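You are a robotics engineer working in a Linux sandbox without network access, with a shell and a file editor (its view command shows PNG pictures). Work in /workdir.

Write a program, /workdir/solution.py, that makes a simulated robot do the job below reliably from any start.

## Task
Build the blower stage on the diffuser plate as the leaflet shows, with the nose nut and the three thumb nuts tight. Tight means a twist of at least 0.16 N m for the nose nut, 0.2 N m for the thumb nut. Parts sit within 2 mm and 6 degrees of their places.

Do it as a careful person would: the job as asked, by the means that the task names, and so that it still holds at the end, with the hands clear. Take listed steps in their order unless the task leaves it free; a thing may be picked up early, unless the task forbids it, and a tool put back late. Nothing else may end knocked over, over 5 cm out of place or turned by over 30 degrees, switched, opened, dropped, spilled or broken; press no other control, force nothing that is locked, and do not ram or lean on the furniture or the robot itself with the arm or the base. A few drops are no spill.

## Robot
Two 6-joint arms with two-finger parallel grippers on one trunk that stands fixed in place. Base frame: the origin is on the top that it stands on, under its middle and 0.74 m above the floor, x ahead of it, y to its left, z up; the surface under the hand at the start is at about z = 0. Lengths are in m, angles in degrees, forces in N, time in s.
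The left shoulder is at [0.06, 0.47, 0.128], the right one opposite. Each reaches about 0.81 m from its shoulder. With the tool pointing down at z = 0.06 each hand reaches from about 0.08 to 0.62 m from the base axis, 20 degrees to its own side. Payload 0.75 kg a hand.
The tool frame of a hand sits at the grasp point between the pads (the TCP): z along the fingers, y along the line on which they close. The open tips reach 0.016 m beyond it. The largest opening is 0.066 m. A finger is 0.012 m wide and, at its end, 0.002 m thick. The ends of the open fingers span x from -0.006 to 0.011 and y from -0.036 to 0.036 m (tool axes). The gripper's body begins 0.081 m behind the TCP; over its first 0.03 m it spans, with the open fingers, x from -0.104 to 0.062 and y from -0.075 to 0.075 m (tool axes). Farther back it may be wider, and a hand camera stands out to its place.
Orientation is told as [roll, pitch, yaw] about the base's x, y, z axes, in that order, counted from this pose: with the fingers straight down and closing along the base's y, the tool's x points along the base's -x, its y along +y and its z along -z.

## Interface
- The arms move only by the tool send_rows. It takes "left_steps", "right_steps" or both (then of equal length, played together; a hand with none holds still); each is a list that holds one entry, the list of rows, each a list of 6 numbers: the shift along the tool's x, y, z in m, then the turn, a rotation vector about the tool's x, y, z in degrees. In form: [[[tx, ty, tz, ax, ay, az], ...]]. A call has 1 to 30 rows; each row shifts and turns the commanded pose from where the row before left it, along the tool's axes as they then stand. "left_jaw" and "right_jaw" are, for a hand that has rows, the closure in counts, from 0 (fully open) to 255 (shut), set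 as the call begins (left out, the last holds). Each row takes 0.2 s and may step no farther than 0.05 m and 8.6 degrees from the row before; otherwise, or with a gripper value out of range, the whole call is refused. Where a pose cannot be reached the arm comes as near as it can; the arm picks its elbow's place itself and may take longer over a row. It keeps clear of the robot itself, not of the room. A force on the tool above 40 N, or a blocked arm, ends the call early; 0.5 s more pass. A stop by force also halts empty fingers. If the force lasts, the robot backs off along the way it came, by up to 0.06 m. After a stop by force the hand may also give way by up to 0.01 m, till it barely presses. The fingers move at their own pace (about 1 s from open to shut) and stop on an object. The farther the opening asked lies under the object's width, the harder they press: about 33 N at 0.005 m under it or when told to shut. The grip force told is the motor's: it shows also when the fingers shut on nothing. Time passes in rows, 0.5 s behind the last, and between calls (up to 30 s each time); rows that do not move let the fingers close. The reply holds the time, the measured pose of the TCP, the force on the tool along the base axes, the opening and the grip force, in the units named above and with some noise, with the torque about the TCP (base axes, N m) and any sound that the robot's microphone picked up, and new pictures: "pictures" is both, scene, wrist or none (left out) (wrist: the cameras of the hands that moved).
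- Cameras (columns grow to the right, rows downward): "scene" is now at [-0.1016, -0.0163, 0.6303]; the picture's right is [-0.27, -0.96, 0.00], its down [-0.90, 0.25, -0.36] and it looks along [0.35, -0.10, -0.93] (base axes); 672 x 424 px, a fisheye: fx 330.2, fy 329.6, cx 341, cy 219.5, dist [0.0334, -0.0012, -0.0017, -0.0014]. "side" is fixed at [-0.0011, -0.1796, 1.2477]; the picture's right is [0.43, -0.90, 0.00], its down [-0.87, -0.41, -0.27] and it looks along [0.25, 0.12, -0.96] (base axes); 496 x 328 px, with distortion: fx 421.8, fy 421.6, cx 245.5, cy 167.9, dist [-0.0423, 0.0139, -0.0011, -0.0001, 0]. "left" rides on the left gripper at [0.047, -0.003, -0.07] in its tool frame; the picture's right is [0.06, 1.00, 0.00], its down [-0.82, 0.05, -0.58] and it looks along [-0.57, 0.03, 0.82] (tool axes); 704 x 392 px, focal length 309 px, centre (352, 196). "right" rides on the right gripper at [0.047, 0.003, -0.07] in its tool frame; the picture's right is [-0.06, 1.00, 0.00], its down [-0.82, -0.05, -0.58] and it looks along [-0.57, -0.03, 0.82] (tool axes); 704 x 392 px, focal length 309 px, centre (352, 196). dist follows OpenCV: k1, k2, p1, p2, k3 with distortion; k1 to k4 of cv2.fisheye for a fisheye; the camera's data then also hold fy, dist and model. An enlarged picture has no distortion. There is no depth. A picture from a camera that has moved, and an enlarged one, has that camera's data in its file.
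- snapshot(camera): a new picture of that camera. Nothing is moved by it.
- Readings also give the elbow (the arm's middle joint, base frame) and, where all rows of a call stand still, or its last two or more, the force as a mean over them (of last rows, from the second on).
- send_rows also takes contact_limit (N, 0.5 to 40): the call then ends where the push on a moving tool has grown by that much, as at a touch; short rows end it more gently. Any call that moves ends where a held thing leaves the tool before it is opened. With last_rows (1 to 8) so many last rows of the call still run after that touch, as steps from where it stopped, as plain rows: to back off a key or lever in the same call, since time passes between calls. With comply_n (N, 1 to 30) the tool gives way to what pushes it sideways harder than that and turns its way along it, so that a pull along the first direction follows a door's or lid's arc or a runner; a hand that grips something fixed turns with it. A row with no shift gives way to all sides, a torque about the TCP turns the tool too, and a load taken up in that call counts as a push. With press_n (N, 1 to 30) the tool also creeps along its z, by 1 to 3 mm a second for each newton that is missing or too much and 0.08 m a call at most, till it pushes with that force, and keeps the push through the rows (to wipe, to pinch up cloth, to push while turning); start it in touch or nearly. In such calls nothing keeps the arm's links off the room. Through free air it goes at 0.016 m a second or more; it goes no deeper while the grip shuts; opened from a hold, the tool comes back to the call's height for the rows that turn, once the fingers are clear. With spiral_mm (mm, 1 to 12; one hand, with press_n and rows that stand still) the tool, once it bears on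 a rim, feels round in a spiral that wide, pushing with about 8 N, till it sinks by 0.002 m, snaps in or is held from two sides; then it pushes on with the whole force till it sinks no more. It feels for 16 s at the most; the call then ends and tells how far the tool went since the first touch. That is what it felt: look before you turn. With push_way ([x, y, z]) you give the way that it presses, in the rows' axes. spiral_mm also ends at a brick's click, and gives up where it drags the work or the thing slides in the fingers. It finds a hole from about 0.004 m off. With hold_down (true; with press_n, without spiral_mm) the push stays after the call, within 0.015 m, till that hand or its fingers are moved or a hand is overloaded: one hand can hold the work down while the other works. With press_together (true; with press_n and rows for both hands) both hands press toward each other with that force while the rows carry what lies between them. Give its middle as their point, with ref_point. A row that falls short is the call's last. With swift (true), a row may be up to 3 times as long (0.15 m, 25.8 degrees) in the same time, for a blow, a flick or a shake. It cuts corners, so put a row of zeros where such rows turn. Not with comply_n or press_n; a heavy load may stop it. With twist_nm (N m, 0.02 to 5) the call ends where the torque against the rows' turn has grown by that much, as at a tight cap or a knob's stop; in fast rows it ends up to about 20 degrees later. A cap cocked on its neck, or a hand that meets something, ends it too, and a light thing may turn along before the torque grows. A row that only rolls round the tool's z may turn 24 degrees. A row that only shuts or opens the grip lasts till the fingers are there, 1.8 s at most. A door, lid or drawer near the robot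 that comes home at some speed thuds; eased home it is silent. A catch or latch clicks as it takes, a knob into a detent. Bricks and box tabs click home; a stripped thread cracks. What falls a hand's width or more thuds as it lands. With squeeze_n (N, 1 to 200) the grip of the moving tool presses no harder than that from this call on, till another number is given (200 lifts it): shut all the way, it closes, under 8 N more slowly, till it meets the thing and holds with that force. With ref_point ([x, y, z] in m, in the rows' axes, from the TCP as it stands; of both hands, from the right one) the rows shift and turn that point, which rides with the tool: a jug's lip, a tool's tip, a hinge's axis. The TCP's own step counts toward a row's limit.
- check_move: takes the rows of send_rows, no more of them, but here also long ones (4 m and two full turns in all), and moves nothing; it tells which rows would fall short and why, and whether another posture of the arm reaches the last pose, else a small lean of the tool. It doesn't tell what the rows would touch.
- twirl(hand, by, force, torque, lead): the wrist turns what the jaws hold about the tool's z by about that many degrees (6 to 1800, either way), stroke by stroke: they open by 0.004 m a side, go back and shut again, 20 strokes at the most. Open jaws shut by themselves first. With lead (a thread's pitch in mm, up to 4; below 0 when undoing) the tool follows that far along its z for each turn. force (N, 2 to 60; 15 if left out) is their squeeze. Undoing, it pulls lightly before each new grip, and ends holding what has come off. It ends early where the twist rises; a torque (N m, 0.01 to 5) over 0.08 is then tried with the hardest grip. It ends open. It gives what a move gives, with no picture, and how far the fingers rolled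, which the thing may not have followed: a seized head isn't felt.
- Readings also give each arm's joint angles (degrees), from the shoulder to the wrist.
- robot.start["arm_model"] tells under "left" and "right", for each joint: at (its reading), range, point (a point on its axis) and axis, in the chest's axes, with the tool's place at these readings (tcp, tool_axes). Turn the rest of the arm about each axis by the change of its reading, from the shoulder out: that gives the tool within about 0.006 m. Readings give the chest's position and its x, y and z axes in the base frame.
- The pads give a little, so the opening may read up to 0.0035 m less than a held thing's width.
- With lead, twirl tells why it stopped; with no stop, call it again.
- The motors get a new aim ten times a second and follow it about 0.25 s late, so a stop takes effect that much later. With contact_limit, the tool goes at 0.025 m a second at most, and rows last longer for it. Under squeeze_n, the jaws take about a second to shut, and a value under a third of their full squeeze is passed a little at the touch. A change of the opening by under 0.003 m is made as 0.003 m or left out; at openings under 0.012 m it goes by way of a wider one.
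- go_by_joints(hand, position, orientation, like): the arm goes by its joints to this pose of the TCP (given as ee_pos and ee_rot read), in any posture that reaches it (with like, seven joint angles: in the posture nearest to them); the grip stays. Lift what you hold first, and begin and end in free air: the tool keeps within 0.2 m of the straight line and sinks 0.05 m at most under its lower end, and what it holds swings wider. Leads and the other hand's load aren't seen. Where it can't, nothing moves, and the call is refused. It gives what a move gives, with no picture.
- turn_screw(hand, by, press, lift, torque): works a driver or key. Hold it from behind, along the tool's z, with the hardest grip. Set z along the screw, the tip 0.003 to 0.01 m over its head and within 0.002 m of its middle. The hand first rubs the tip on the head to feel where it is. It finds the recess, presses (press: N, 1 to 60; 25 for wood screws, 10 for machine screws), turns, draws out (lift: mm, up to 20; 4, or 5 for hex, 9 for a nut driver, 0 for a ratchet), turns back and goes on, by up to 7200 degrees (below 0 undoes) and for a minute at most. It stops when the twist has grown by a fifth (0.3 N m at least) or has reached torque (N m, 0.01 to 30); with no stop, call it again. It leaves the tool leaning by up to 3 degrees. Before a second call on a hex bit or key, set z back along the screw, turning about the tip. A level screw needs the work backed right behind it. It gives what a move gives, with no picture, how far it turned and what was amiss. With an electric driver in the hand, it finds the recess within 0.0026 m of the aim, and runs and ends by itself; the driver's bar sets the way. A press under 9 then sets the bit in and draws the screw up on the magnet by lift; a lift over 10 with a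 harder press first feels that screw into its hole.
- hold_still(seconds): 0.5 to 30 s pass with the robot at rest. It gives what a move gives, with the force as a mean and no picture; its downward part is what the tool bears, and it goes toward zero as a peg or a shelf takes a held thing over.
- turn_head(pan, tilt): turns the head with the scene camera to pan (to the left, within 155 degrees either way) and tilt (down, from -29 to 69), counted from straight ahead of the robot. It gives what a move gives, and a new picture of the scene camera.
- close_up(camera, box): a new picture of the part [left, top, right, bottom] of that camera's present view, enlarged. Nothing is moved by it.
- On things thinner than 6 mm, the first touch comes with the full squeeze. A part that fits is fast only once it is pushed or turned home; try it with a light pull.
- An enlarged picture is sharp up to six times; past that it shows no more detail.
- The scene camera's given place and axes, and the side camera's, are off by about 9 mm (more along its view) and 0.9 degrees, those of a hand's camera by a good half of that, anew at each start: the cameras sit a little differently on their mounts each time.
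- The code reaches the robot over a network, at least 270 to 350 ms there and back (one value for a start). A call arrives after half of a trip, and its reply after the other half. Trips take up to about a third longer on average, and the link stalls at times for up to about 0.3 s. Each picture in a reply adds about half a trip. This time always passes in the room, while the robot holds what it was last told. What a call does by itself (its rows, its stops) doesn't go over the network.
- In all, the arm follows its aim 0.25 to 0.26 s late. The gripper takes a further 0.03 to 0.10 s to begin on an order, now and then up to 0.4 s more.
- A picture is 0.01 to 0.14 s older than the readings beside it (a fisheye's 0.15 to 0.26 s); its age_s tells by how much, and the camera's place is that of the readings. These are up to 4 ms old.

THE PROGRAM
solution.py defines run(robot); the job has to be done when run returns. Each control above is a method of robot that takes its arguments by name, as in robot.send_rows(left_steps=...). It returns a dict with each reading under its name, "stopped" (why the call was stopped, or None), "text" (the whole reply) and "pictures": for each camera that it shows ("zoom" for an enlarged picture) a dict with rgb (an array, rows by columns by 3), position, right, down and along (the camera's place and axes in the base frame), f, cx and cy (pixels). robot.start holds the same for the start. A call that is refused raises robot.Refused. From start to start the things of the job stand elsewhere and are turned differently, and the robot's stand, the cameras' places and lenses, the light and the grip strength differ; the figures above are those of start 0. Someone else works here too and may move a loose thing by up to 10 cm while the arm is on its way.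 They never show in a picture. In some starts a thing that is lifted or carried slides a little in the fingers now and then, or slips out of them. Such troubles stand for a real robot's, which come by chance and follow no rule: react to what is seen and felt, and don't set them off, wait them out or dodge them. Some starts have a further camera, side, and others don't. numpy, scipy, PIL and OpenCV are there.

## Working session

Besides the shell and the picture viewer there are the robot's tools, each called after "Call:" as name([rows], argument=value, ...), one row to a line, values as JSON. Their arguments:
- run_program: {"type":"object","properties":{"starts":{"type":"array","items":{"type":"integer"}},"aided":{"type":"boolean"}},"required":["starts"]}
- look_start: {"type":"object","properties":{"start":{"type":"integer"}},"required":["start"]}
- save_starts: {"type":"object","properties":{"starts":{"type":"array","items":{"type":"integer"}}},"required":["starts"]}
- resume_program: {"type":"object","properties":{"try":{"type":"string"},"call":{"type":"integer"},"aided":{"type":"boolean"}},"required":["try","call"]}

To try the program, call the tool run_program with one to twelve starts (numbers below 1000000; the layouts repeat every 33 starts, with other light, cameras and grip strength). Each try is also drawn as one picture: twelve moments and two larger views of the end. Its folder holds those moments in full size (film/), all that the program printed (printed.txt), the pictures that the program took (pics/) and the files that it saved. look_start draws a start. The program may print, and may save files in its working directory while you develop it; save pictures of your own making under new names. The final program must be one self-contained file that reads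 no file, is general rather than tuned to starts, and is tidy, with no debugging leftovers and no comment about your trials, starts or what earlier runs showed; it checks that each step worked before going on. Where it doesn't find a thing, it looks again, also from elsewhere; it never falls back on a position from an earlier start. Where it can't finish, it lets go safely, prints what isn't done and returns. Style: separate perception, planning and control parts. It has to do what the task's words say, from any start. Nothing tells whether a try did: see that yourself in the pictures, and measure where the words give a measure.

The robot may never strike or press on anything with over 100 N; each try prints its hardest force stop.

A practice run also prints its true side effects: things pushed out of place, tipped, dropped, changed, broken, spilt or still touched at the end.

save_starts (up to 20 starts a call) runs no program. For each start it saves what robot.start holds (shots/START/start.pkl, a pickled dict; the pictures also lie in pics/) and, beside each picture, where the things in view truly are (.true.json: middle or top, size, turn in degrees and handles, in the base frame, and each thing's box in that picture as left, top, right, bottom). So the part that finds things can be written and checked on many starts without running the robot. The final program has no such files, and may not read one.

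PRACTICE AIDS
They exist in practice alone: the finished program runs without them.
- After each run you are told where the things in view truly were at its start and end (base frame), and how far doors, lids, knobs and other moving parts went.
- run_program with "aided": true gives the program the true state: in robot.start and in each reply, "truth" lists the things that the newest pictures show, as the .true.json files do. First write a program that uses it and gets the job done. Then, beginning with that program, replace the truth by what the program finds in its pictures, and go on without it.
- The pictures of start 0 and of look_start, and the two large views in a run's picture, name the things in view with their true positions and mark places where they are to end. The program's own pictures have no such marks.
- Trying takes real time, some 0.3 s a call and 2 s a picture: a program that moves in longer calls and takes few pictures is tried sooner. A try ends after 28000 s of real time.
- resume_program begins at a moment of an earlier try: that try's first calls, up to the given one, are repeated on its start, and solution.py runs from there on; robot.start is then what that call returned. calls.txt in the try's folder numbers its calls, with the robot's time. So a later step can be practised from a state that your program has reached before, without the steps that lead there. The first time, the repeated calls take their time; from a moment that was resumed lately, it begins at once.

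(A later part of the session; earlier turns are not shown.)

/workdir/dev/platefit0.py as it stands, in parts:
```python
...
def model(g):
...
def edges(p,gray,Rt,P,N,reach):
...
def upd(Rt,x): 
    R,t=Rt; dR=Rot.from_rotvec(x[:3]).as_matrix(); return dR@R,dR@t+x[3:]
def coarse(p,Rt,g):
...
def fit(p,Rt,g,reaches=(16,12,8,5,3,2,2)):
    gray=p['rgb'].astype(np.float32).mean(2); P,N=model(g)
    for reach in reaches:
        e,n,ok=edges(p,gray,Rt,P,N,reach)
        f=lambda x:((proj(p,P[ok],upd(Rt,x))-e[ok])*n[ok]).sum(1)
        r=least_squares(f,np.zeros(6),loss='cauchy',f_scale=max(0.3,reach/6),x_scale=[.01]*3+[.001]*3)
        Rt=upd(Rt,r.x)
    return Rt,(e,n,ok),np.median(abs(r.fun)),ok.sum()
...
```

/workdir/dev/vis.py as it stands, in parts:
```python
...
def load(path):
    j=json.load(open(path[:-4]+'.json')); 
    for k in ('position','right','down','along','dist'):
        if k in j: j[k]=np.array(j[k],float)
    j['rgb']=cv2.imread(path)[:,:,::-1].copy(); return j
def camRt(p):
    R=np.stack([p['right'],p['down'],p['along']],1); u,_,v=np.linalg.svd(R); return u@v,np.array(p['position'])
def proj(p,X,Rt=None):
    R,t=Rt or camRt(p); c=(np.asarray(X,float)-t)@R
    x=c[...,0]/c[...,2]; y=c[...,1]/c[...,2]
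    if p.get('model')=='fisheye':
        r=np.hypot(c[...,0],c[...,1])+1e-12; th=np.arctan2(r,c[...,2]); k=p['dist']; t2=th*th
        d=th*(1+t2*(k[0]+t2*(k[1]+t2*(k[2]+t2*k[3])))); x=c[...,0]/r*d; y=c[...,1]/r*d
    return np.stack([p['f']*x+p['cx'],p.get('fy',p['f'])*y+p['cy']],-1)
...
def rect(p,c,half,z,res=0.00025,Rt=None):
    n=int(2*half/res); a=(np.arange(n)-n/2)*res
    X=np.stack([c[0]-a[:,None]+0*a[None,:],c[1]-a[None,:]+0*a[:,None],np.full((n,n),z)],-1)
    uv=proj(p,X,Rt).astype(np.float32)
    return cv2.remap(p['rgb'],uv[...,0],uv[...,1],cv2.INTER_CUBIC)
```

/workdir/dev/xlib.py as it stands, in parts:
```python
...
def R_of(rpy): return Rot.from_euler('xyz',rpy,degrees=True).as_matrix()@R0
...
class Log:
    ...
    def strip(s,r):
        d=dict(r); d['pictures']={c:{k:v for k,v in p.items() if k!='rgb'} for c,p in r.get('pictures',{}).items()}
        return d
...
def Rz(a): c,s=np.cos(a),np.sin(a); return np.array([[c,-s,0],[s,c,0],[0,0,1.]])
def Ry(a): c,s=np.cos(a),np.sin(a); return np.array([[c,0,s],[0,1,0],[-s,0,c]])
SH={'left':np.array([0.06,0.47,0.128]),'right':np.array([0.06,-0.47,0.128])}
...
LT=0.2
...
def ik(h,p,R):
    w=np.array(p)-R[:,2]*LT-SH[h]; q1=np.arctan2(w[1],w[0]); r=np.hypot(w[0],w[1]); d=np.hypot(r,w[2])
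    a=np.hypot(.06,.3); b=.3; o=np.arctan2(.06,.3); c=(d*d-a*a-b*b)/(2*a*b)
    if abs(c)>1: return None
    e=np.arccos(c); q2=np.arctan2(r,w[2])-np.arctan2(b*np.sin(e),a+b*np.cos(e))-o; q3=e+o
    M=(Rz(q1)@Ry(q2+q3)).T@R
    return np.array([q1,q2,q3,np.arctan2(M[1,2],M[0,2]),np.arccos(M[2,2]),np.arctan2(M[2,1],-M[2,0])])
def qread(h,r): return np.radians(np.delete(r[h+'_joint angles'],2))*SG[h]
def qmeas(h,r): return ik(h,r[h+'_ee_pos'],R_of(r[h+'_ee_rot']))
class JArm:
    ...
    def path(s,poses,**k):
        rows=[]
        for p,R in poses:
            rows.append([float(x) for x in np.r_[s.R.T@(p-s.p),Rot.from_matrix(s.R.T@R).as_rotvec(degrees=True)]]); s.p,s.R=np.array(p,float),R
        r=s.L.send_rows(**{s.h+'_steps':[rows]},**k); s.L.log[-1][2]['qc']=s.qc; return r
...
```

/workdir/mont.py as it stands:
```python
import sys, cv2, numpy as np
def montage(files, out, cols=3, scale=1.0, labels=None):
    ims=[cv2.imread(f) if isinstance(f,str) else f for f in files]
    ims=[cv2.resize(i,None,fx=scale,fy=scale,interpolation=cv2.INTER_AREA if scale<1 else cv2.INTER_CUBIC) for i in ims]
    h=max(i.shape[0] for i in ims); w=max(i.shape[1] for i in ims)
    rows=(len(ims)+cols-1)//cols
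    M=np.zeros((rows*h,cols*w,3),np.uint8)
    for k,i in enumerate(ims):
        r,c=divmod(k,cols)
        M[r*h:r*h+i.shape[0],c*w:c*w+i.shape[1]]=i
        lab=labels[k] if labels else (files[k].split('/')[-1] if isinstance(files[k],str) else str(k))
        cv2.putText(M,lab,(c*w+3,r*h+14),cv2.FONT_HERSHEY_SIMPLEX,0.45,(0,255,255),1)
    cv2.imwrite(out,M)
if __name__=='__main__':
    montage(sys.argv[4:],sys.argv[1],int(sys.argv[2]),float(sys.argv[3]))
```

```bash
cd /workdir; cat > dev/an2.py <<'EOF'
import sys; sys.path.insert(0,'/workdir/dev')
from platefit0 import *
from xlib import *
G={'rc': 62.63, 'ac': -1.8, 'dirn': 55.55, 'L': 40.19, 'w1': 13.33, 'w0': 4.83, 'rb': 44.39, 'ro': 110.0}
d=sys.argv[1]
pics=pickle.load(open(d+'/pics.pkl','rb')); c=np.array([0.3285,-0.002,0.04]); out=[]
for h,tag,i,r,p in pics:
    R,t=camRt(p); Rt0=(R,t-c); Rt=coarse(p,Rt0,G); Rt,E,med,n=fit(p,Rt,G)
    out.append(dict(h=h,tag=tag,r=r,i=i,Rc=R,tc=t,Rv=Rt[0],tv=Rt[1],med=med,n=n))
    if tag[0]=='pose': print(h,tag,round(med,2),n,Rot.from_matrix(Rt[0]@R.T).as_rotvec(degrees=True).round(2),((Rt[1]-Rt0[1])*1000).round(1))
pickle.dump(out,open(d+'/fits.pkl','wb'))
EOF
time python3 dev/an2.py runs/006_start0 | awk 'NR%2==0'; python3 - <<'EOF'
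import sys; sys.path.insert(0,'/workdir/dev')
from xlib import *
F=pickle.load(open('/workdir/runs/006_start0/fits.pkl','rb'))
H=[f for f in F if f['tag'][0]=='hyst']
f0=H[0]
for f in H[:40]:
    a=Rot.from_matrix(f['Rc']@f0['Rc'].T).as_rotvec(degrees=True); b=Rot.from_matrix(f['Rv']@f0['Rv'].T).as_rotvec(degrees=True)
    Rt=R_of(f['r']['right_ee_rot'])
    print(f['tag'][1:],((f['tc']-f0['tc'])*1000).round(1),((f['tv']-f0['tv']-f['tc']+f0['tc'])*1000).round(2),a.round(2),(b-a).round(2),(Rt.T@(f['tc']-f['r']['right_ee_pos'])*1000).round(1),f['r']['right_joint angles'])
EOF
```

```text
right ('pose', 1) 0.14 411 [ 0.83 -4.33  3.59] [14.   1.8 -5.9]
right ('pose', 3) 0.13 423 [ 0.26 -5.03  2.49] [ 15.9  -0.8 -10.8]
right ('pose', 5) 0.12 486 [ 0.62 -4.41  5.36] [ 6.3 -2.2 -6.2]
right ('pose', 7) 0.12 369 [ 0.38 -4.82  4.9 ] [ 8.5 -0.6 -8.9]
right ('pose', 9) 0.16 476 [-0.31 -5.55  2.98] [15.7 -5.5 -9.2]
right ('pose', 11) 0.13 445 [ 0.19 -5.19  3.86] [ 4.9  0.6 -8. ]
right ('pose', 13) 0.1 367 [-0.62 -5.66  3.45] [ 4.5  0.3 -9.7]
right ('pose', 15) 0.14 469 [ 0.26 -3.1   5.5 ] [ 2.7  1.7 -7. ]
right ('pose', 17) 0.12 256 [ 0.56 -4.79  4.7 ] [20.1  6.5 -2.3]
right ('pose', 19) 0.19 470 [-0.6  -4.99  2.47] [ 9.2  6.9 -1.6]
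right ('pose', 21) 0.13 436 [-0.5  -5.61  2.9 ] [ 11.   -3.7 -10.9]
right ('pose', 23) 0.18 468 [ 0.11 -4.92  2.02] [ 19.5  -1.1 -10. ]
right ('pose', 25) 0.19 454 [ 0.24 -4.55  3.39] [ 2.7  8.  -4.9]
right ('pose', 27) 0.2 437 [ 0.03 -4.59  3.49] [ 3.4 10.5 -2. ]
right ('pose', 29) 0.1 310 [ 0.23 -4.71  2.14] [  9.5   3.4 -12.4]
left ('pose', 1) 0.13 417 [ 0.44 -1.99 -1.99] [13.8 -3.7 -3.7]
left ('pose', 3) 0.19 289 [ 0.56 -2.2  -1.59] [16.2 -3.3 -8.6]
left ('pose', 5) 0.12 404 [ 0.47 -2.1  -2.01] [13.8 -3.  -4.3]
left ('pose', 7) 0.12 408 [ 0.47 -1.85 -1.76] [13.7 -6.1 -5.2]
left ('pose', 9) 0.16 368 [ 0.83 -2.57 -1.56] [14.6 -1.5 -7.8]
left ('pose', 11) 0.12 388 [ 0.19 -1.69 -1.36] [17.  -2.7 -3.1]
left ('pose', 13) 0.13 417 [ 0.36 -2.13 -1.43] [16.6 -1.5 -5.4]
left ('pose', 15) 0.12 439 [ 0.86 -1.92 -2.11] [10.8 -5.  -5.7]
left ('pose', 17) 0.18 272 [ 0.15 -1.63 -1.69] [15.7 -4.9 -5.3]
left ('pose', 19) 0.1 464 [ 0.58 -1.83 -0.92] [19.3 -2.4 -4.8]
left ('pose', 21) 0.13 442 [ 0.86 -2.14 -1.57] [13.6 -3.2 -4. ]
left ('pose', 23) 0.1 493 [ 0.69 -1.9  -1.62] [11.6 -6.4 -2.9]
left ('pose', 25) 0.1 454 [ 0.19 -1.73 -1.36] [16.1 -3.8 -3. ]
left ('pose', 27) 0.11 445 [ 0.74 -2.64 -1.61] [13.8  0.5 -6.2]
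left ('pose', 29) 0.12 426 [ 0.49 -1.96 -1.52] [14.5 -5.8 -4.9]
(0, 1) [0. 0. 0.] [0. 0. 0.] [0. 0. 0.] [0. 0. 0.] [ 48.    2.7 -69.8] [63.1, 31.2, 0.0, 60.1, -0.1, 91.5, 42.5]
(0, 0.5) [ 0.1 -0.1  0.1] [ 0.18 -0.17  0.39] [ 0.05 -0.02  0.11] [-0.01  0.01 -0.  ] [ 48.2   2.8 -69.4] [63.0, 31.1, 0.0, 60.1, -0.1, 91.5, 42.3]
(0, 0) [ 3.4 -1.5  0.4] [ 0.04 -0.22  0.38] [ 0.08 -0.05 -0.32] [0.01 0.   0.  ] [ 48.1   2.8 -69.5] [62.6, 31.1, 0.0, 60.1, -0.1, 91.5, 42.3]
(0, -0.5) [ 6.5 -2.9  0.7] [ 0.14 -0.26  0.4 ] [ 0.11 -0.05 -0.73] [ 0.01 -0.02  0.01] [ 47.9   2.8 -69.2] [62.2, 31.1, 0.0, 60.1, -0.1, 91.5, 42.3]
(0, -1) [ 9.9 -4.4  1.2] [ 0.26 -0.38  0.22] [ 0.12 -0.06 -1.18] [ 0.03 -0.02  0.02] [ 47.8   2.7 -69.5] [61.8, 31.1, 0.0, 60.0, -0.1, 91.5, 42.3]
(0, -0.5) [ 9.6 -4.4  1.5] [ 0.26 -0.29  0.23] [ 0.15 -0.08 -1.21] [ 0.04 -0.01  0.01] [ 47.6   2.7 -69.6] [61.8, 31.0, 0.0, 60.1, -0.1, 91.5, 42.4]
(0, 0) [ 6.3 -3.3  1.9] [ 0.32 -0.12  0.19] [ 0.2  -0.09 -0.79] [ 0.01 -0.01 -0.  ] [ 48.1   2.8 -69.4] [62.2, 30.9, 0.0, 60.1, 0.0, 91.5, 42.4]
(0, 0.5) [ 3.3 -1.8  2.1] [-0.12 -0.22  0.3 ] [ 0.24 -0.1  -0.36] [ 0.01  0.   -0.01] [ 47.5   3.  -69.7] [62.6, 30.9, 0.0, 60.1, 0.0, 91.5, 42.4]
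(0, 1) [-0.5 -0.5  2.5] [ 0.13 -0.11  0.15] [ 0.29 -0.15  0.09] [ 0.01  0.03 -0.01] [ 48.    2.8 -69.7] [63.1, 30.8, 0.0, 60.2, 0.0, 91.4, 42.4]
(0, 0) [ 3.2 -1.8  2.1] [ 0.24 -0.23  0.58] [ 0.4  -0.18 -0.39] [ 0.01 -0.   -0.01] [ 48.    3.2 -69.1] [62.6, 30.8, 0.0, 60.2, 0.0, 91.4, 42.4]
(1, 1) [ 4.1 -2.4  2.5] [ 0.21 -0.27  0.44] [ 0.44  0.   -0.42] [-0.    0.01 -0.  ] [ 48.    2.8 -69.1] [62.4, 30.8, 0.0, 60.2, 0.1, 91.4, 42.3]
(1, 0.5) [ 4.2 -2.5  2.6] [ 0.22 -0.27  0.45] [ 0.46  0.   -0.43] [ 0.    0.02 -0.  ] [ 48.    2.7 -69.2] [62.4, 30.8, 0.0, 60.2, 0.1, 91.4, 42.3]
(1, 0) [ 4.1 -3.   3.4] [ 0.14 -0.2   0.46] [ 0.28  0.09 -0.44] [-0.01  0.01 -0.03] [ 48.    2.7 -69.5] [62.4, 30.8, 0.0, 60.1, 0.1, 91.7, 42.3]
(1, -0.5) [ 4.3 -2.9  4.7] [ 0.07 -0.19  0.41] [ 0.38  0.03 -0.45] [ 0.02  0.   -0.02] [ 48.    2.9 -69.5] [62.4, 30.7, 0.0, 59.9, 0.1, 91.8, 42.2]
(1, -1) [ 4.4 -2.8  5.3] [ 0.06 -0.24  0.38] [ 0.48  0.01 -0.45] [-0.   -0.02 -0.03] [ 47.8   2.8 -69.6] [62.4, 30.7, 0.0, 59.8, 0.2, 91.8, 42.2]
(1, -0.5) [ 4.6 -2.4  5.5] [ 0.14 -0.32  0.52] [ 0.71 -0.13 -0.46] [ 0.02  0.02 -0.01] [ 47.7   2.8 -69.5] [62.4, 30.6, 0.0, 59.8, 0.2, 91.6, 42.2]
(1, 0) [ 4.6 -2.4  5.4] [ 0.11 -0.37  0.56] [ 0.74 -0.15 -0.46] [ 0.02  0.02 -0.02] [ 47.7   2.8 -69.4] [62.4, 30.6, 0.0, 59.9, 0.2, 91.6, 42.2]
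(1, 0.5) [ 4.6 -2.5  5.4] [ 0.19 -0.43  0.52] [ 0.73 -0.16 -0.46] [ 0.02  0.04 -0.01] [ 47.7   2.8 -69.4] [62.4, 30.6, 0.0, 59.9, 0.1, 91.5, 42.2]
(1, 1) [ 4.6 -2.9  5.5] [ 0.3  -0.41  0.41] [ 0.57 -0.22 -0.46] [ 0.02  0.03 -0.02] [ 47.9   2.9 -69.6] [62.4, 30.6, 0.0, 59.9, 0.0, 91.6, 42.3]
(1, 0) [ 4.6 -2.9  5.6] [ 0.28 -0.36  0.41] [ 0.58 -0.22 -0.46] [ 0.01  0.01 -0.02] [ 47.9   2.8 -69.6] [62.4, 30.6, 0.0, 59.9, 0.0, 91.7, 42.2]
(2, 1) [ 3.4 -5.6  0.2] [ 0.24 -0.3   0.31] [-0.47  0.31 -0.46] [-0.02  0.03 -0.02] [ 47.9   2.9 -69.5] [62.4, 30.6, 0.0, 61.1, 0.0, 91.6, 42.2]
(2, 0.5) [ 3.4 -5.7  0.3] [ 0.28 -0.27  0.32] [-0.44  0.31 -0.47] [-0.03  0.03 -0.02] [ 47.8   2.8 -69.6] [62.4, 30.5, 0.0, 61.2, 0.0, 91.6, 42.2]
(2, 0) [ 4.2 -3.6  4.9] [ 0.39 -0.34  0.39] [ 0.44 -0.11 -0.48] [ 0.    0.01 -0.01] [ 48.1   3.  -69.7] [62.4, 30.5, 0.0, 60.2, 0.0, 91.6, 42.2]
(2, -0.5) [ 5.  -2.3  8.1] [ 0.31 -0.23  0.44] [ 1.04 -0.4  -0.47] [ 0.04  0.03 -0.01] [ 47.9   2.8 -69.8] [62.4, 30.5, 0.0, 59.6, 0.1, 91.6, 42.2]
(2, -1) [ 6.  -0.7 11.8] [ 0.18 -0.03  0.83] [ 1.78 -0.75 -0.49] [0.04 0.05 0.01] [ 47.7   2.9 -69.5] [62.4, 30.5, 0.0, 58.8, 0.1, 91.6, 42.2]
(2, -0.5) [ 5.9 -1.  11.4] [ 0.21 -0.02  0.89] [ 1.71 -0.74 -0.49] [0.05 0.07 0.01] [ 47.9   2.9 -69.3] [62.4, 30.5, 0.0, 58.8, 0.1, 91.6, 42.2]
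(2, 0) [ 5.  -2.9  6.6] [ 0.22 -0.25  0.61] [ 0.87 -0.45 -0.47] [ 0.03 -0.01  0.  ] [ 48.    2.9 -69.5] [62.4, 30.4, 0.0, 59.9, -0.1, 91.5, 42.2]
(2, 0.5) [ 4.4 -3.7  4.2] [ 0.15 -0.3   0.53] [ 0.53 -0.2  -0.46] [0.04 0.01 0.  ] [ 48.    2.8 -69.3] [62.4, 30.4, 0.0, 60.4, 0.0, 91.3, 42.2]
(2, 1) [ 3.3 -5.3  1.8] [ 0.35 -0.44  0.34] [-0.14  0.17 -0.47] [-0.01  0.03 -0.01] [ 47.9   2.9 -69.6] [62.4, 30.4, 0.0, 61.0, 0.0, 91.5, 42.2]
(2, 0) [ 3.7 -4.7  3.8] [ 0.34 -0.27  0.26] [ 0.21  0.06 -0.46] [-0.02 -0.01 -0.02] [ 48.    2.8 -69.6] [62.4, 30.4, 0.0, 60.7, 0.1, 91.6, 42.2]
(3, 1) [ 1.6 -2.2  7.6] [-0.16 -0.19  0.28] [ 1.26  1.1  -0.48] [-0.01  0.03 -0.04] [ 47.7   2.8 -69.7] [62.4, 30.4, 0.0, 60.1, 1.5, 91.7, 42.2]
(3, 0.5) [ 2.5 -1.9  7.4] [ 0.04 -0.36  0.29] [ 1.35  0.61 -0.48] [-0.    0.03 -0.01] [ 47.9   2.8 -69.6] [62.4, 30.4, 0.0, 60.0, 1.1, 91.5, 42.2]
(3, 0) [ 4.6 -3.1  6.6] [ 0.05 -0.22  0.6 ] [ 0.9  -0.3  -0.46] [ 0.02  0.03 -0.01] [ 47.8   2.7 -69.3] [62.4, 30.4, 0.0, 60.1, 0.1, 91.4, 42.2]
(3, -0.5) [ 5.3 -3.6  6.5] [ 0.48 -0.32  0.58] [ 0.7  -0.75 -0.44] [ 0.03  0.01 -0.  ] [ 47.9   2.9 -69.6] [62.4, 30.3, 0.0, 60.1, -0.4, 91.4, 42.2]
(3, -1) [ 7.6 -4.8  6. ] [ 0.6  -0.21  0.85] [ 0.23 -1.73 -0.42] [0.05 0.03 0.01] [ 47.8   2.5 -69.5] [62.4, 30.3, 0.0, 60.0, -1.5, 91.4, 42.2]
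(3, -0.5) [ 6.1 -3.7  6.4] [ 0.37 -0.39  0.77] [ 0.65 -1.03 -0.46] [0.04 0.02 0.02] [ 47.9   3.1 -69.5] [62.4, 30.3, 0.0, 60.0, -0.7, 91.4, 42.2]
(3, 0) [ 5.2 -3.7  7. ] [ 0.24 -0.31  0.45] [ 0.71 -0.63 -0.44] [ 0.05  0.01 -0.01] [ 47.6   2.7 -69.7] [62.4, 30.3, 0.0, 60.1, -0.3, 91.4, 42.2]
(3, 0.5) [ 3.2 -3.   7.7] [ 0.39 -0.07  0.33] [ 1.09  0.08 -0.45] [ 0.02  0.01 -0.03] [ 48.3   2.9 -69.6] [62.4, 30.3, 0.0, 60.0, 0.5, 91.5, 42.2]
(3, 1) [ 2.  -1.8  8.3] [-0.14 -0.43  0.23] [ 1.45  0.75 -0.48] [-0.01  0.04 -0.  ] [ 47.7   3.  -69.6] [62.4, 30.3, 0.0, 60.0, 1.3, 91.5, 42.2]
(3, 0) [ 3.8 -3.1  7.5] [ 0.12 -0.11  0.63] [ 1.03 -0.13 -0.45] [ 0.02  0.03 -0.01] [ 48.    2.8 -69.1] [62.4, 30.3, 0.0, 60.0, 0.3, 91.5, 42.2]
real	0m10.319s
user	0m9.878s
sys	0m0.540s
```

```bash
cd /workdir; cat > dev/an3.py <<'EOF'
import sys; sys.path.insert(0,'/workdir/dev')
from xlib import *
from scipy.optimize import least_squares
F=pickle.load(open(sys.argv[1]+'/fits.pkl','rb'))
def rv(x): return Rot.from_rotvec(x).as_matrix()
MT={}
for h in ('left','right'):
    A=[f for f in F if f['h']==h]
    Rs=[R_of(f['r'][h+'_ee_rot']) for f in A]
    MT[h]=(Rot.from_matrix([R.T@f['Rc'] for R,f in zip(Rs,A)]).mean().as_matrix(),np.mean([R.T@(f['tc']-f['r'][h+'_ee_pos']) for R,f in zip(Rs,A)],0))
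    print(h,MT[h][0].round(4).tolist(),MT[h][1]*1000)
    for R,f in zip(Rs,A):
        Rt=f['Rc']@MT[h][0].T; f['q']=ik(h,f['r'][h+'_ee_pos'],Rt)
    print(np.mean([np.degrees(f['q']-qread(h,f['r'])) for f in A],0),np.std([np.degrees(f['q']-qread(h,f['r'])) for f in A],0))
def fkx(h,q,P):
    z=np.zeros
    q=q+P.get('dq',z(6))
    s2=np.sin(q[1]+.2); s3=np.sin(q[1]+q[2])
    g=P.get('sag',z(3)); q=q+np.array([0,g[0]*s2+g[1]*s3,g[2]*s3,0,0,0])
    if 'wsag' in P:
        R=Ry(q[1]+q[2])@Rz(q[3]); zt=R@Ry(q[4])[:,2]; tq=np.cross(zt,[0,0,-1]); q=q+np.array([0,0,0,P['wsag'][0]*tq@R[:,2],P['wsag'][1]*tq@R[:,1],0])
    if 'gain' in P: q=q+P['gain']*(q-np.radians([60*(1 if h=='right' else -1),20,70,0,85,0]))
    l=P.get('len',z(3)); b=P.get('bp',z(3)); br=P.get('br',z(2))
    R=rv([br[0],br[1],0])@Rz(q[0])@Ry(q[1]); p=SH[h]+b+R@[0.06,0,0.3+l[0]]; R=R@Ry(q[2]); p=p+R@[0,0,0.3+l[1]]
    R=R@Rz(q[3])@Ry(q[4])@Rz(q[5]); p=p+R[:,2]*LT
    return p,R
SZ=dict(dq=6,sag=3,wsag=2,gain=6,len=3,bp=3,br=2,cr=3,ct=3,pl=4,sc=1)
def run(h,keys,verbose=False):
    A=[f for f in F if f['h']==h and f['tag'][0]=='pose' and f['med']<0.3]
    def unpack(x):
        P={};i=0
        for k in keys: P[k]=x[i:i+SZ[k]]; i+=SZ[k]
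        return P
    def res(x):
        P=unpack(x); out=[]
        for f in A:
            p,R=fkx(h,f['q'],P); Rc=R@MT[h][0]@rv(P['cr']); tc=p+R@(MT[h][1]+P['ct'])
            Rp=Rz(P['pl'][3]); tv=Rp@f['tv']*(1+P.get('sc',[0])[0])+[0.3285,-0.002,0.04]+P['pl'][:3]
            out.append(np.r_[(tv-tc)*1000,Rot.from_matrix(Rp@f['Rv']@Rc.T).as_rotvec(degrees=True)*4])
        return np.r_[np.concatenate(out),x*3]
    r=least_squares(res,np.zeros(sum(SZ[k] for k in keys)))
    e=r.fun[:6*len(A)].reshape(-1,6)/[1,1,1,4,4,4]
    print(h,keys,'rms',e.std(0).round(2))
    if verbose:
        for k,v in unpack(r.x).items(): print('    ',k,(np.degrees(v) if k in('dq','sag','wsag','br','cr') else v*1000).round(2))
for h in('right','left'):
    b=['cr','ct','pl','dq']
    run(h,b,1); run(h,b+['sc']); run(h,b+['sc','sag'],1); run(h,b+['sc','sag','wsag']); run(h,b+['sc','gain'],1); run(h,b+['sc','br'],1); run(h,b+['sc','len']); run(h,b+['sc','sag','wsag','gain','len','br'],1)
EOF
python3 dev/an3.py runs/006_start0
```

```text
left [[0.0604, -0.8161, -0.5747], [0.9982, 0.0498, 0.0342], [0.0007, -0.5758, 0.8176]] [ 47.0385  -2.6184 -70.9376]
[ 0.0024 -0.1927  0.2217 -0.0087 -0.1407 -0.0283] [0.0275 0.0576 0.0781 0.0526 0.062  0.0706]
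right [[-0.0594, -0.8168, -0.5739], [0.9982, -0.0476, -0.0356], [0.0017, -0.575, 0.8182]] [ 47.8025   2.8083 -69.5556]
[ 0.0139 -0.0861  0.0342 -0.055   0.0528  0.0817] [0.0308 0.048  0.0737 0.0625 0.063  0.0556]
right ['cr', 'ct', 'pl', 'dq'] rms [0.47 0.53 1.03 0.05 0.05 0.04]
     cr [-0.31  0.49 -1.32]
     ct [ 5.78 -2.94 -9.5 ]
     pl [ -6.34  -2.01  10.42 -12.74]
     dq [ 0.58  0.51 -0.15 -3.28 -3.01 -1.37]
right ['cr', 'ct', 'pl', 'dq', 'sc'] rms [0.2  0.26 0.42 0.05 0.06 0.03]
right ['cr', 'ct', 'pl', 'dq', 'sc', 'sag'] rms [0.2  0.26 0.41 0.04 0.06 0.03]
     cr [-0.32  0.47 -1.3 ]
     ct [ 2.67 -2.95 -1.14]
     pl [ -6.58  -2.92  10.88 -13.07]
     dq [ 0.62  0.18 -0.27 -3.27 -2.94 -1.34]
     sc [-31.97]
     sag [ 0.09 -0.05  0.39]
right ['cr', 'ct', 'pl', 'dq', 'sc', 'sag', 'wsag'] rms [0.2  0.26 0.41 0.04 0.04 0.03]
right ['cr', 'ct', 'pl', 'dq', 'sc', 'gain'] rms [0.21 0.25 0.41 0.04 0.04 0.02]
     cr [-0.33  0.47 -1.3 ]
     ct [ 2.66 -2.97 -1.43]
     pl [ -6.45  -2.73  10.61 -13.09]
     dq [ 0.62  0.25  0.13 -3.27 -3.03 -1.34]
     sc [-32.64]
     gain [-2.74 -0.05 -0.63 -2.11  0.51 -0.04]
right ['cr', 'ct', 'pl', 'dq', 'sc', 'br'] rms [0.2  0.24 0.17 0.04 0.04 0.03]
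     cr [-0.32  0.48 -1.26]
     ct [ 2.31 -2.94 -0.32]
     pl [ -7.03  -2.29  10.69 -13.61]
     dq [ 0.63  0.04  0.06 -3.12 -2.93 -1.32]
     sc [-35.26]
     br [-0.27 -0.07]
right ['cr', 'ct', 'pl', 'dq', 'sc', 'len'] rms [0.13 0.18 0.27 0.05 0.06 0.02]
right ['cr', 'ct', 'pl', 'dq', 'sc', 'sag', 'wsag', 'gain', 'len', 'br'] rms [0.16 0.2  0.13 0.04 0.04 0.02]
     cr [-0.32  0.48 -1.26]
     ct [ -6.69  -2.92 -23.55]
     pl [-53.62 -85.05  24.94 -13.51]
     dq [ 0.64 -2.89  3.14 -3.12 -2.97 -1.31]
     sc [-208.35]
     sag [-0.35  0.63 -0.53]
     wsag [-0.02 -0.18]
     gain [-2.11  2.87 -2.67 -0.42 -1.9   0.02]
     len [-55.44 -53.35  -0.  ]
     br [-0.26 -0.07]
left ['cr', 'ct', 'pl', 'dq'] rms [0.48 0.38 1.11 0.04 0.04 0.02]
     cr [-0.23 -0.34  0.86]
     ct [ 1.43 -1.26 -7.62]
     pl [-11.8    5.98  10.     0.9 ]
     dq [ 0.17  0.25 -0.05  1.51 -0.7   0.9 ]
left ['cr', 'ct', 'pl', 'dq', 'sc'] rms [0.13 0.2  0.14 0.03 0.05 0.02]
left ['cr', 'ct', 'pl', 'dq', 'sc', 'sag'] rms [0.13 0.19 0.14 0.03 0.05 0.02]
     cr [-0.24 -0.32  0.84]
     ct [-2.23 -1.1   2.31]
     pl [-11.38   6.37   9.18   1.45]
     dq [ 0.13 -0.26  0.27  1.52 -0.71  0.86]
     sc [-38.87]
     sag [ 0.02  0.39 -0.19]
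left ['cr', 'ct', 'pl', 'dq', 'sc', 'sag', 'wsag'] rms [0.13 0.2  0.14 0.03 0.03 0.02]
left ['cr', 'ct', 'pl', 'dq', 'sc', 'gain'] rms [0.13 0.2  0.14 0.03 0.03 0.02]
     cr [-0.25 -0.32  0.83]
     ct [-2.12 -1.11  2.21]
     pl [-11.21   6.01   8.59   1.5 ]
     dq [ 0.12  0.22  0.02  1.52 -0.72  0.86]
     sc [-37.58]
     gain [-1.03  1.36  1.7  -2.17  1.8  -0.15]
left ['cr', 'ct', 'pl', 'dq', 'sc', 'br'] rms [0.13 0.19 0.11 0.03 0.03 0.02]
     cr [-0.26 -0.33  0.82]
     ct [-2.2  -1.13  2.07]
     pl [-11.53   6.11   9.24   1.58]
     dq [ 0.13 -0.04  0.04  1.46 -0.7   0.86]
     sc [-38.82]
     br [0.22 0.06]
left ['cr', 'ct', 'pl', 'dq', 'sc', 'len'] rms [0.12 0.17 0.13 0.03 0.05 0.02]
left ['cr', 'ct', 'pl', 'dq', 'sc', 'sag', 'wsag', 'gain', 'len', 'br'] rms [0.12 0.17 0.1  0.03 0.02 0.01]
     cr [-0.26 -0.33  0.82]
     ct [ -6.47  -0.77 -10.82]
     pl [-36.53  51.24  16.93   1.46]
     dq [ 0.12 -1.47  1.16  1.47 -0.65  0.86]
     sc [-131.09]
     sag [0.15 0.12 0.  ]
     wsag [-0.15  0.02]
     gain [ 0.79 -1.23  1.97 -1.42  2.05 -0.02]
     len [-30.24 -29.35   0.  ]
     br [0.28 0.09]
```

```bash
cd /workdir; cat >> dev/xlib.py <<'EOF'
def jac(h,q):
    R=Rz(q[0]); P=[SH[h],SH[h]]; A=[R[:,2],R[:,1]]; R=R@Ry(q[1]); p=SH[h]+R@[0.06,0,0.3]; P.append(p); A.append(R[:,1]); R=R@Ry(q[2]); p=p+R@[0,0,0.3]
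    P+= [p,p,p]; A.append(R[:,2]); R=R@Rz(q[3]); A.append(R[:,1]); R=R@Ry(q[4]); A.append(R[:,2]); t=p+R[:,2]*LT
    return np.array([np.r_[np.cross(a,t-o),a] for a,o in zip(A,P)]).T
def tau(h,r): return jac(h,qmeas(h,r)).T@np.r_[r[h+'_wrist_force'],r[h+'_ft_torque']]
EOF
python3 - <<'EOF'
import sys; sys.path.insert(0,'/workdir/dev')
from xlib import *
log=pickle.load(open('/workdir/runs/006_start0/log.pkl','rb'))
np.set_printoptions(precision=2,suppress=True,linewidth=200)
k=0
for n,a,r in log:
    if n=='send_rows':
        h='right' if 'right_steps' in a else 'left'
        k+=1
        if 30<k<=75: print(k,np.degrees(qread(h,r)-r['qc']),tau(h,r),np.degrees(qread(h,r)))
EOF
```

```text
31 [-0.    1.73  0.22 -0.1   0.25 -0.2 ] [-0.14  1.66  3.03 -0.13  1.69  0.03] [62.4 30.4 60.1  1.5 91.7 42.2]
32 [-0.    1.73  0.12  0.3   0.05 -0.2 ] [-0.31 -0.89 -2.32 -0.04 -1.46  0.02] [62.4 30.4 60.   1.1 91.5 42.2]
33 [-0.    1.73  0.22  0.1  -0.05 -0.2 ] [-0.06  0.07 -0.43  0.07 -0.43  0.01] [62.4 30.4 60.1  0.1 91.4 42.2]
34 [-0.    1.63  0.22  0.4  -0.05 -0.2 ] [-0.3   0.2  -0.13 -0.06 -0.28 -0.  ] [62.4 30.3 60.1 -0.4 91.4 42.2]
35 [-0.    1.63  0.12  0.1  -0.05 -0.2 ] [-0.32  0.27  0.5  -0.03  0.2  -0.02] [62.4 30.3 60.  -1.5 91.4 42.2]
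36 [-0.    1.63  0.12  0.1  -0.05 -0.2 ] [ 0.18 -0.06 -1.44  0.01 -1.22  0.05] [62.4 30.3 60.  -0.7 91.4 42.2]
37 [-0.    1.63  0.22 -0.3  -0.05 -0.2 ] [0.32 0.96 1.52 0.08 0.74 0.01] [62.4 30.3 60.1 -0.3 91.4 42.2]
38 [-0.    1.63  0.12 -0.3   0.05 -0.2 ] [ 0.05 -0.16 -0.39 -0.06 -0.21  0.01] [62.4 30.3 60.   0.5 91.5 42.2]
39 [-0.    1.63  0.12 -0.3   0.05 -0.2 ] [-0.17  0.01 -0.42 -0.12 -0.32 -0.02] [62.4 30.3 60.   1.3 91.5 42.2]
40 [-0.    1.63  0.12  0.3   0.05 -0.2 ] [-0.05 -0.71 -0.88  0.04 -0.42  0.02] [62.4 30.3 60.   0.3 91.5 42.2]
41 [-0.    1.63  0.12 -0.   -0.15 -0.2 ] [ 0.32  1.22  1.33  0.18  0.4  -0.04] [62.4 30.3 60.   0.  92.9 42.2]
42 [-0.    1.53  0.22 -0.   -0.05 -0.2 ] [ 0.04 -1.37 -2.65  0.04 -1.5   0.04] [62.4 30.2 60.1  0.  92.2 42.2]
43 [-0.    1.53  0.22 -0.    0.25 -0.2 ] [-0.07  0.5   0.69 -0.05  0.51 -0.01] [62.4 30.2 60.1  0.  91.7 42.2]
44 [-0.    1.53  0.12 -0.    0.55 -0.2 ] [-0.51  0.83  1.57 -0.23  1.11  0.  ] [62.4 30.2 60.   0.  91.2 42.2]
45 [-0.    1.53  0.12 -0.    0.15 -0.2 ] [ 0.5  -0.28 -0.61  0.22 -0.28  0.02] [62.4 30.2 60.   0.  90.  42.2]
46 [-0.    1.53  0.12  0.1  -0.15 -0.2 ] [ 0.36 -0.14 -1.06  0.12 -0.94 -0.01] [62.4 30.2 60.   0.1 90.5 42.2]
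47 [-0.    1.53  0.12  0.1   0.05 -0.2 ] [ 0.34  1.    1.41  0.05  0.6  -0.02] [62.4 30.2 60.   0.1 91.5 42.2]
48 [-0.    1.53  0.12 -0.   -0.45 -0.2 ] [-0.42 -0.53 -1.38 -0.11 -1.14 -0.  ] [62.4 30.2 60.   0.  91.8 42.2]
49 [-0.    1.53  0.12 -0.   -0.25 -0.2 ] [-0.01  0.3   0.55 -0.03  0.19  0.01] [62.4 30.2 60.   0.  92.8 42.2]
50 [-0.    1.53  0.12 -0.    0.35 -0.2 ] [-0.25  0.27  0.22 -0.13  0.19  0.01] [62.4 30.2 60.   0.  91.8 42.2]
51 [-0.    1.53  0.12 -0.    0.05 -0.4 ] [ 0.02 -1.22 -1.74  0.04 -0.77 -0.  ] [62.4 30.2 60.   0.  91.5 43.6]
52 [-0.    1.53  0.12 -0.    0.05  0.2 ] [-0.2   0.32  0.71 -0.01  0.37  0.02] [62.4 30.2 60.   0.  91.5 43.4]
53 [-0.    1.53  0.12 -0.1   0.05  0.3 ] [-0.29  0.59  0.87 -0.07  0.39 -0.  ] [62.4 30.2 60.  -0.1 91.5 42.7]
54 [-0.    1.53  0.12  0.1   0.05  0.2 ] [-0.17  0.52  0.82 -0.12  0.4   0.02] [62.4 30.2 60.   0.1 91.5 41.8]
55 [-0.    1.53  0.12  0.1   0.05  0.2 ] [ 0.44 -0.1   0.16  0.26  0.19  0.02] [62.4 30.2 60.   0.1 91.5 41. ]
56 [-0.    1.53  0.02  0.1   0.05 -0.2 ] [-0.35  0.32  0.85 -0.08  0.52  0.01] [62.4 30.2 59.9  0.1 91.5 41.4]
57 [-0.    1.53  0.02 -0.    0.05 -0.1 ] [-0.07 -0.06 -0.23  0.06 -0.14 -0.01] [62.4 30.2 59.9  0.  91.5 42.3]
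58 [-0.    1.53  0.02 -0.    0.05 -0.  ] [ 0.09 -0.19 -0.06  0.08  0.06 -0.02] [62.4 30.2 59.9  0.  91.5 43.2]
59 [-0.    1.53  0.02 -0.    0.05 -0.2 ] [-0.24  0.28  0.06 -0.06 -0.09 -0.02] [62.4 30.2 59.9  0.  91.5 43.8]
60 [-0.    1.53  0.02 -0.1   0.05  0.3 ] [ 0.06  0.18 -0.28  0.11 -0.34  0.02] [62.4 30.2 59.9 -0.1 91.5 42.7]
61 [ 0.14  2.36  0.2   0.04 -0.14  0.02] [ 0.32 -0.19 -2.65  0.23 -1.73  0.05] [ 61.6  10.8  83.9   1.4  60.4 154.3]
62 [-0.22  0.49  0.73  0.3  -0.15  0.3 ] [ 0.29  1.78  3.98  0.24  2.78 -0.03] [62.3 28.1 52.8 -2.6 94.3 39.1]
63 [-0.11  0.35  1.02  0.16 -0.38  0.34] [0.16 1.81 3.72 0.23 2.88 0.05] [ 62.8  35.   41.5  -4.3 106.5  -3.2]
64 [ 0.19  2.58 -0.04 -0.59  0.06 -0.07] [-1.8   0.45 -2.58  0.03 -2.3  -0.01] [36.9 27.2 73.5 35.8 86.4 -4.4]
65 [-0.15  0.44  0.79 -0.14 -0.04 -0.21] [ 0.76  1.33  3.55 -0.33  2.66 -0.05] [ 44.8  31.9  52.4  21.7 100.4  -2.9]
66 [ 0.17  2.19 -0.1  -0.28  0.4   0.2 ] [-0.42 -0.04 -2.72  0.41 -1.66  0.04] [ 38.3   2.   97.7  23.4  63.7 -85. ]
67 [ 0.26  1.95  0.18 -0.27  0.01  0.35] [-0.27  0.29 -2.26  0.39 -1.43  0.05] [ 37.7  -1.4 102.6  23.6  59.6 -93.1]
68 [-0.19 -0.08  1.01  0.24 -0.25 -0.28] [-0.81  0.79  2.79  0.03  1.38 -0.01] [ 71.9  -1.3 103.4 -15.2  59.2  34.9]
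69 [-0.16  0.17  0.91  0.2  -0.23 -0.12] [-0.56  0.35  2.16  0.2   1.14  0.01] [ 77.7  -0.7 103.3 -21.8  59.2  56.5]
70 [ 0.15  0.05  1.06 -0.21 -0.34  0.3 ] [-0.23  1.02  2.81  0.05  1.61  0.04] [67.3 10.7 78.4 -7.2 81.2 20.4]
71 [0.22 0.18 0.11 0.14 0.06 0.01] [-0.2  -1.68 -1.54 -0.1  -0.24  0.01] [66.6 14.7 87.6 -8.3 61.3 46.3]
72 [ 0.13  0.15  1.35 -0.27 -0.47 -0.52] [ 1.22  1.51  3.64 -0.42  2.21 -0.05] [47.9 24.8 68.7 24.5 81.9 62.5]
73 [ 0.    2.09  0.04 -0.11  0.26 -0.04] [-0.93  0.12 -2.51  0.04 -1.87  0.02] [45.5  6.4 86.9 20.1 77.9  0.5]
74 [-0.31  0.12  1.37  0.24 -0.58 -0.38] [-0.25  1.88  3.9  -0.18  2.4  -0.03] [ 59.1  27.9  61.6   2.   82.7 120.4]
75 [-0.22  0.06  1.57  0.07 -0.88 -0.35] [-0.27  1.71  3.96  0.08  2.8   0.01] [ 62.9  34.1  54.7  -3.1  83.9 152.5]
```

```bash
cd /workdir; cat > dev/an4.py <<'EOF'
import sys; sys.path.insert(0,'/workdir/dev')
from platefit0 import *
from xlib import *
G={'rc': 62.63, 'ac': -1.8, 'dirn': 55.55, 'L': 40.19, 'w1': 13.33, 'w0': 4.83, 'rb': 44.39, 'ro': 110.0}
for k in ('rc','L','w1','w0','rb','ro'): G[k]*=106/110
print(G)
out={}
for s in range(33):
    r=pickle.load(open(f'/workdir/shots/{s}/start.pkl','rb')); p=r['pictures']['scene']
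    T=json.load(open(f'/workdir/shots/{s}/pics/000_scene.true.json'))['things']
    # camera correction from true boxes
    R,t=camRt(p)
    X=np.array([x['centre'] for x in T if 'box' in x and x['name']!='inlet shroud']); U=np.array([[(x['box'][0]+x['box'][2])/2,(x['box'][1]+x['box'][3])/2] for x in T if 'box' in x and x['name']!='inlet shroud'])
    rr=least_squares(lambda x:np.r_[(proj(p,X,(Rot.from_rotvec(x[:3]).as_matrix()@R,t+x[3:]))+0.5-U).ravel(),x[:3]*60,x[3:]*100],np.zeros(6),loss='cauchy')
    R=Rot.from_rotvec(rr.x[:3]).as_matrix()@R; t=t+rr.x[3:]
    c=np.array([0.32,0,0.05]); Rt0=(R,t-c); Rt=coarse(p,Rt0,G)
    gray=p['rgb'].astype(np.float32).mean(2); P,N=model(G)
    for reach in (3,2,2,1.5):
        e,n,ok=edges(p,gray,Rt,P,N,reach)
        q=least_squares(lambda x:((proj(p,P[ok],upd(Rt,np.r_[0,0,x,0]))-e[ok])*n[ok]).sum(1),np.zeros(3),loss='cauchy',f_scale=.5)
        Rt=upd(Rt,np.r_[0,0,q.x,0])
    D=R@Rt[0].T; o=t-D@Rt[1]; yaw=np.degrees(np.arctan2(D[1,0],D[0,0]))
    out[s]=(o,yaw)
    far=o+D@[0.093,0,0]
    print(s,o.round(3),round(yaw,1),round(np.median(abs(q.fun)),2),'centre L,R',[round(np.hypot(*(o-SH[h])[:2]),3) for h in SH],'studs',[[round(float(np.hypot(*(o+D@Rz(a)@[0.093,0,0]-SH[h])[:2])),3) for h in SH] for a in np.radians([0,120,240])],np.degrees(rr.x[:3]).round(1),(rr.x[3:]*1000).round())
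pickle.dump(out,open('/workdir/dev/plates.pkl','wb'))
EOF
python3 dev/an4.py | sed 's/np.float64//g'
```

```text
{'rc': 60.35254545454546, 'ac': -1.8, 'dirn': 55.55, 'L': 38.728545454545454, 'w1': 12.845272727272727, 'w0': 4.6543636363636365, 'rb': 42.77581818181818, 'ro': 106.0}
0 [0.311 0.    0.05 ] -0.5 0.28 centre L,R [(0.533), (0.533)] studs [[0.583, 0.582], [0.44, 0.588], [0.586, 0.44]] [ 0.4  0.2 -0.3] [ -3.  -1. -11.]
1 [ 0.321 -0.047  0.05 ] -7.7 0.59 centre L,R [(0.579), (0.497)] studs [[0.636, 0.542], [0.486, 0.557], [0.625, 0.405]] [ 0.4 -0.1 -1.1] [  2.   4. -11.]
2 [ 0.312 -0.048  0.05 ] -0.3 0.22 centre L,R [(0.576), (0.491)] studs [[0.623, 0.544], [0.483, 0.543], [0.632, 0.398]] [-0.8 -0.9 -0.5] [ 6. -3.  2.]
3 [ 0.286 -0.053  0.05 ] -7.7 0.67 centre L,R [(0.57), (0.474)] studs [[0.623, 0.514], [0.477, 0.538], [0.62, 0.383]] [-0.1 -0.5 -0.2] [ 0. -0.  1.]
4 [0.311 0.    0.05 ] -0.6 0.24 centre L,R [(0.532), (0.533)] studs [[0.583, 0.582], [0.439, 0.588], [0.586, 0.44]] [-0.3 -0.1 -0.6] [-6.  2. -3.]
5 [0.31  0.001 0.05 ] -0.4 0.19 centre L,R [(0.532), (0.534)] studs [[0.582, 0.583], [0.439, 0.589], [0.585, 0.441]] [-0.3  0.3 -0.4] [-5. -2.  2.]
6 [ 0.289 -0.049  0.05 ] -8.6 0.86 centre L,R [(0.567), (0.479)] studs [[0.622, 0.518], [0.475, 0.544], [0.616, 0.388]] [-0.  -0.3  0.1] [-9. -3.  8.]
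7 [ 0.289 -0.049  0.05 ] -7.7 0.75 centre L,R [(0.567), (0.479)] studs [[0.621, 0.519], [0.474, 0.542], [0.617, 0.387]] [ 0.   1.2 -0.4] [ 2. -3. -7.]
8 [ 0.289 -0.049  0.05 ] -7.3 0.79 centre L,R [(0.567), (0.479)] studs [[0.621, 0.52], [0.474, 0.542], [0.618, 0.388]] [ 0.7 -0.  -0.2] [-15.   4.   2.]
9 [ 0.27  -0.048  0.05 ] -10.1 0.7 centre L,R [(0.559), (0.472)] studs [[0.613, 0.506], [0.466, 0.54], [0.608, 0.382]] [-0.1 -0.3  0.8] [  2.   2. -12.]
10 [ 0.321 -0.048  0.05 ] -8.2 0.67 centre L,R [(0.581), (0.496)] studs [[0.638, 0.54], [0.488, 0.556], [0.626, 0.404]] [ 0.3 -0.3  0. ] [  3.  -3. -23.]
11 [0.311 0.001 0.05 ] -0.7 0.3 centre L,R [(0.532), (0.534)] studs [[0.583, 0.582], [0.439, 0.589], [0.586, 0.441]] [-0.4 -0.2  0.1] [-0. -2.  4.]
12 [ 0.285 -0.052  0.05 ] -7.5 0.62 centre L,R [(0.568), (0.475)] studs [[0.621, 0.515], [0.475, 0.538], [0.619, 0.383]] [ 0.5  0.3 -0.5] [-5.  3. 25.]
13 [0.311 0.001 0.05 ] -0.5 0.31 centre L,R [(0.532), (0.534)] studs [[0.582, 0.583], [0.439, 0.589], [0.585, 0.441]] [ 0.1  0.3 -0. ] [-1.  0. -4.]
14 [ 0.26 -0.05  0.05] -0.4 0.23 centre L,R [(0.557), (0.465)] studs [[0.597, 0.512], [0.465, 0.524], [0.619, 0.373]] [0.8 0.5 0.6] [-4. -2. 14.]
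15 [ 0.285 -0.052  0.05 ] -6.5 0.62 centre L,R [(0.569), (0.475)] studs [[0.62, 0.517], [0.476, 0.537], [0.621, 0.383]] [-0.2 -0.1 -0.8] [-1. -1.  2.]
16 [ 0.288 -0.049  0.05 ] -8.3 0.9 centre L,R [(0.567), (0.478)] studs [[0.621, 0.518], [0.474, 0.543], [0.616, 0.387]] [-0.5 -0.6 -0.4] [ 7.  2. -5.]
17 [ 0.289 -0.05   0.05 ] -7.1 0.81 centre L,R [(0.569), (0.478)] studs [[0.621, 0.519], [0.476, 0.541], [0.619, 0.386]] [-0.  -0.3  0.1] [ 11.  -7. -19.]
18 [0.312 0.046 0.05 ] -9.7 0.84 centre L,R [(0.493), (0.574)] studs [[0.558, 0.607], [0.402, 0.642], [0.532, 0.484]] [ 0.3 -0.7  1. ] [  3.   1. -10.]
19 [ 0.31  -0.049  0.05 ] -0.5 0.27 centre L,R [(0.576), (0.49)] studs [[0.623, 0.542], [0.483, 0.542], [0.632, 0.397]] [ 0.5 -1.7 -0.2] [-10.   2.   8.]
20 [ 0.31 -0.05  0.05] -0.5 0.23 centre L,R [(0.577), (0.489)] studs [[0.624, 0.542], [0.485, 0.541], [0.634, 0.396]] [0.9 0.1 0. ] [-15.  -5.  13.]
21 [ 0.261 -0.05   0.05 ] -0.6 0.26 centre L,R [(0.557), (0.466)] studs [[0.598, 0.512], [0.465, 0.525], [0.619, 0.374]] [ 0.3 -0.2  0.7] [-9.  1.  5.]
22 [0.312 0.045 0.05 ] -9.8 0.6 centre L,R [(0.494), (0.573)] studs [[0.559, 0.606], [0.403, 0.641], [0.533, 0.484]] [ 0.8 -0.2 -0. ] [-5.  3.  7.]
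23 [ 0.259 -0.05   0.05 ] -0.7 0.26 centre L,R [(0.557), (0.465)] studs [[0.597, 0.511], [0.465, 0.524], [0.619, 0.372]] [-0.4  0.6  0. ] [-1. -7.  8.]
24 [ 0.31  -0.049  0.05 ] -0.6 0.19 centre L,R [(0.577), (0.489)] studs [[0.623, 0.542], [0.484, 0.542], [0.633, 0.396]] [0.4 0.1 0.5] [-6. -5. -3.]
25 [0.312 0.046 0.05 ] -8.1 0.61 centre L,R [(0.493), (0.574)] studs [[0.556, 0.609], [0.402, 0.64], [0.534, 0.483]] [-0.3 -0.3 -0.2] [ 2. -0. -3.]
26 [ 0.311 -0.     0.05 ] -0.9 0.22 centre L,R [(0.533), (0.532)] studs [[0.583, 0.581], [0.44, 0.588], [0.586, 0.44]] [ 0.1 -1.2 -0.5] [-4. -0. -0.]
27 [ 0.32  -0.048  0.05 ] -9.0 0.69 centre L,R [(0.58), (0.495)] studs [[0.639, 0.538], [0.487, 0.557], [0.624, 0.403]] [-0.4  1.5 -0.2] [ 10.   2. -19.]
28 [0.316 0.047 0.05 ] -8.4 0.81 centre L,R [(0.494), (0.577)] studs [[0.558, 0.612], [0.403, 0.643], [0.534, 0.487]] [ 0.7 -0.2  1. ] [-8.  5.  5.]
29 [ 0.285 -0.053  0.05 ] -7.8 0.67 centre L,R [(0.569), (0.474)] studs [[0.622, 0.514], [0.476, 0.538], [0.62, 0.383]] [-0.2  0.2 -0.1] [-6. -4.  1.]
30 [ 0.322 -0.047  0.05 ] -7.9 0.68 centre L,R [(0.58), (0.497)] studs [[0.638, 0.542], [0.487, 0.557], [0.625, 0.405]] [-1.2  0.3  1.1] [  3.  -5. -18.]
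31 [ 0.322 -0.049  0.05 ] -9.6 0.59 centre L,R [(0.582), (0.495)] studs [[0.641, 0.538], [0.489, 0.557], [0.625, 0.403]] [-0.5 -0.1 -0.3] [ 2.  5. -4.]
32 [0.309 0.    0.05 ] -0.4 0.26 centre L,R [(0.532), (0.532)] studs [[0.582, 0.581], [0.439, 0.587], [0.586, 0.439]] [0.5 0.3 0.5] [-9. -5.  6.]
```

```bash
cd /workdir; python3 - <<'EOF'
import sys; sys.path.insert(0,'/workdir/dev'); sys.path.insert(0,'/workdir')
from vis import *
from mont import montage
P=pickle.load(open('/workdir/dev/plates.pkl','rb'))
ims=[]
for s in range(33):
    r=pickle.load(open(f'/workdir/shots/{s}/start.pkl','rb')); p=r['pictures']['scene']
    ims.append(rect(p,P[s][0],0.13,0.05,0.001)[:,:,::-1].copy())
montage(ims,'/workdir/v/a.png',7,1.0)
EOF
```

```text
(no output)
```

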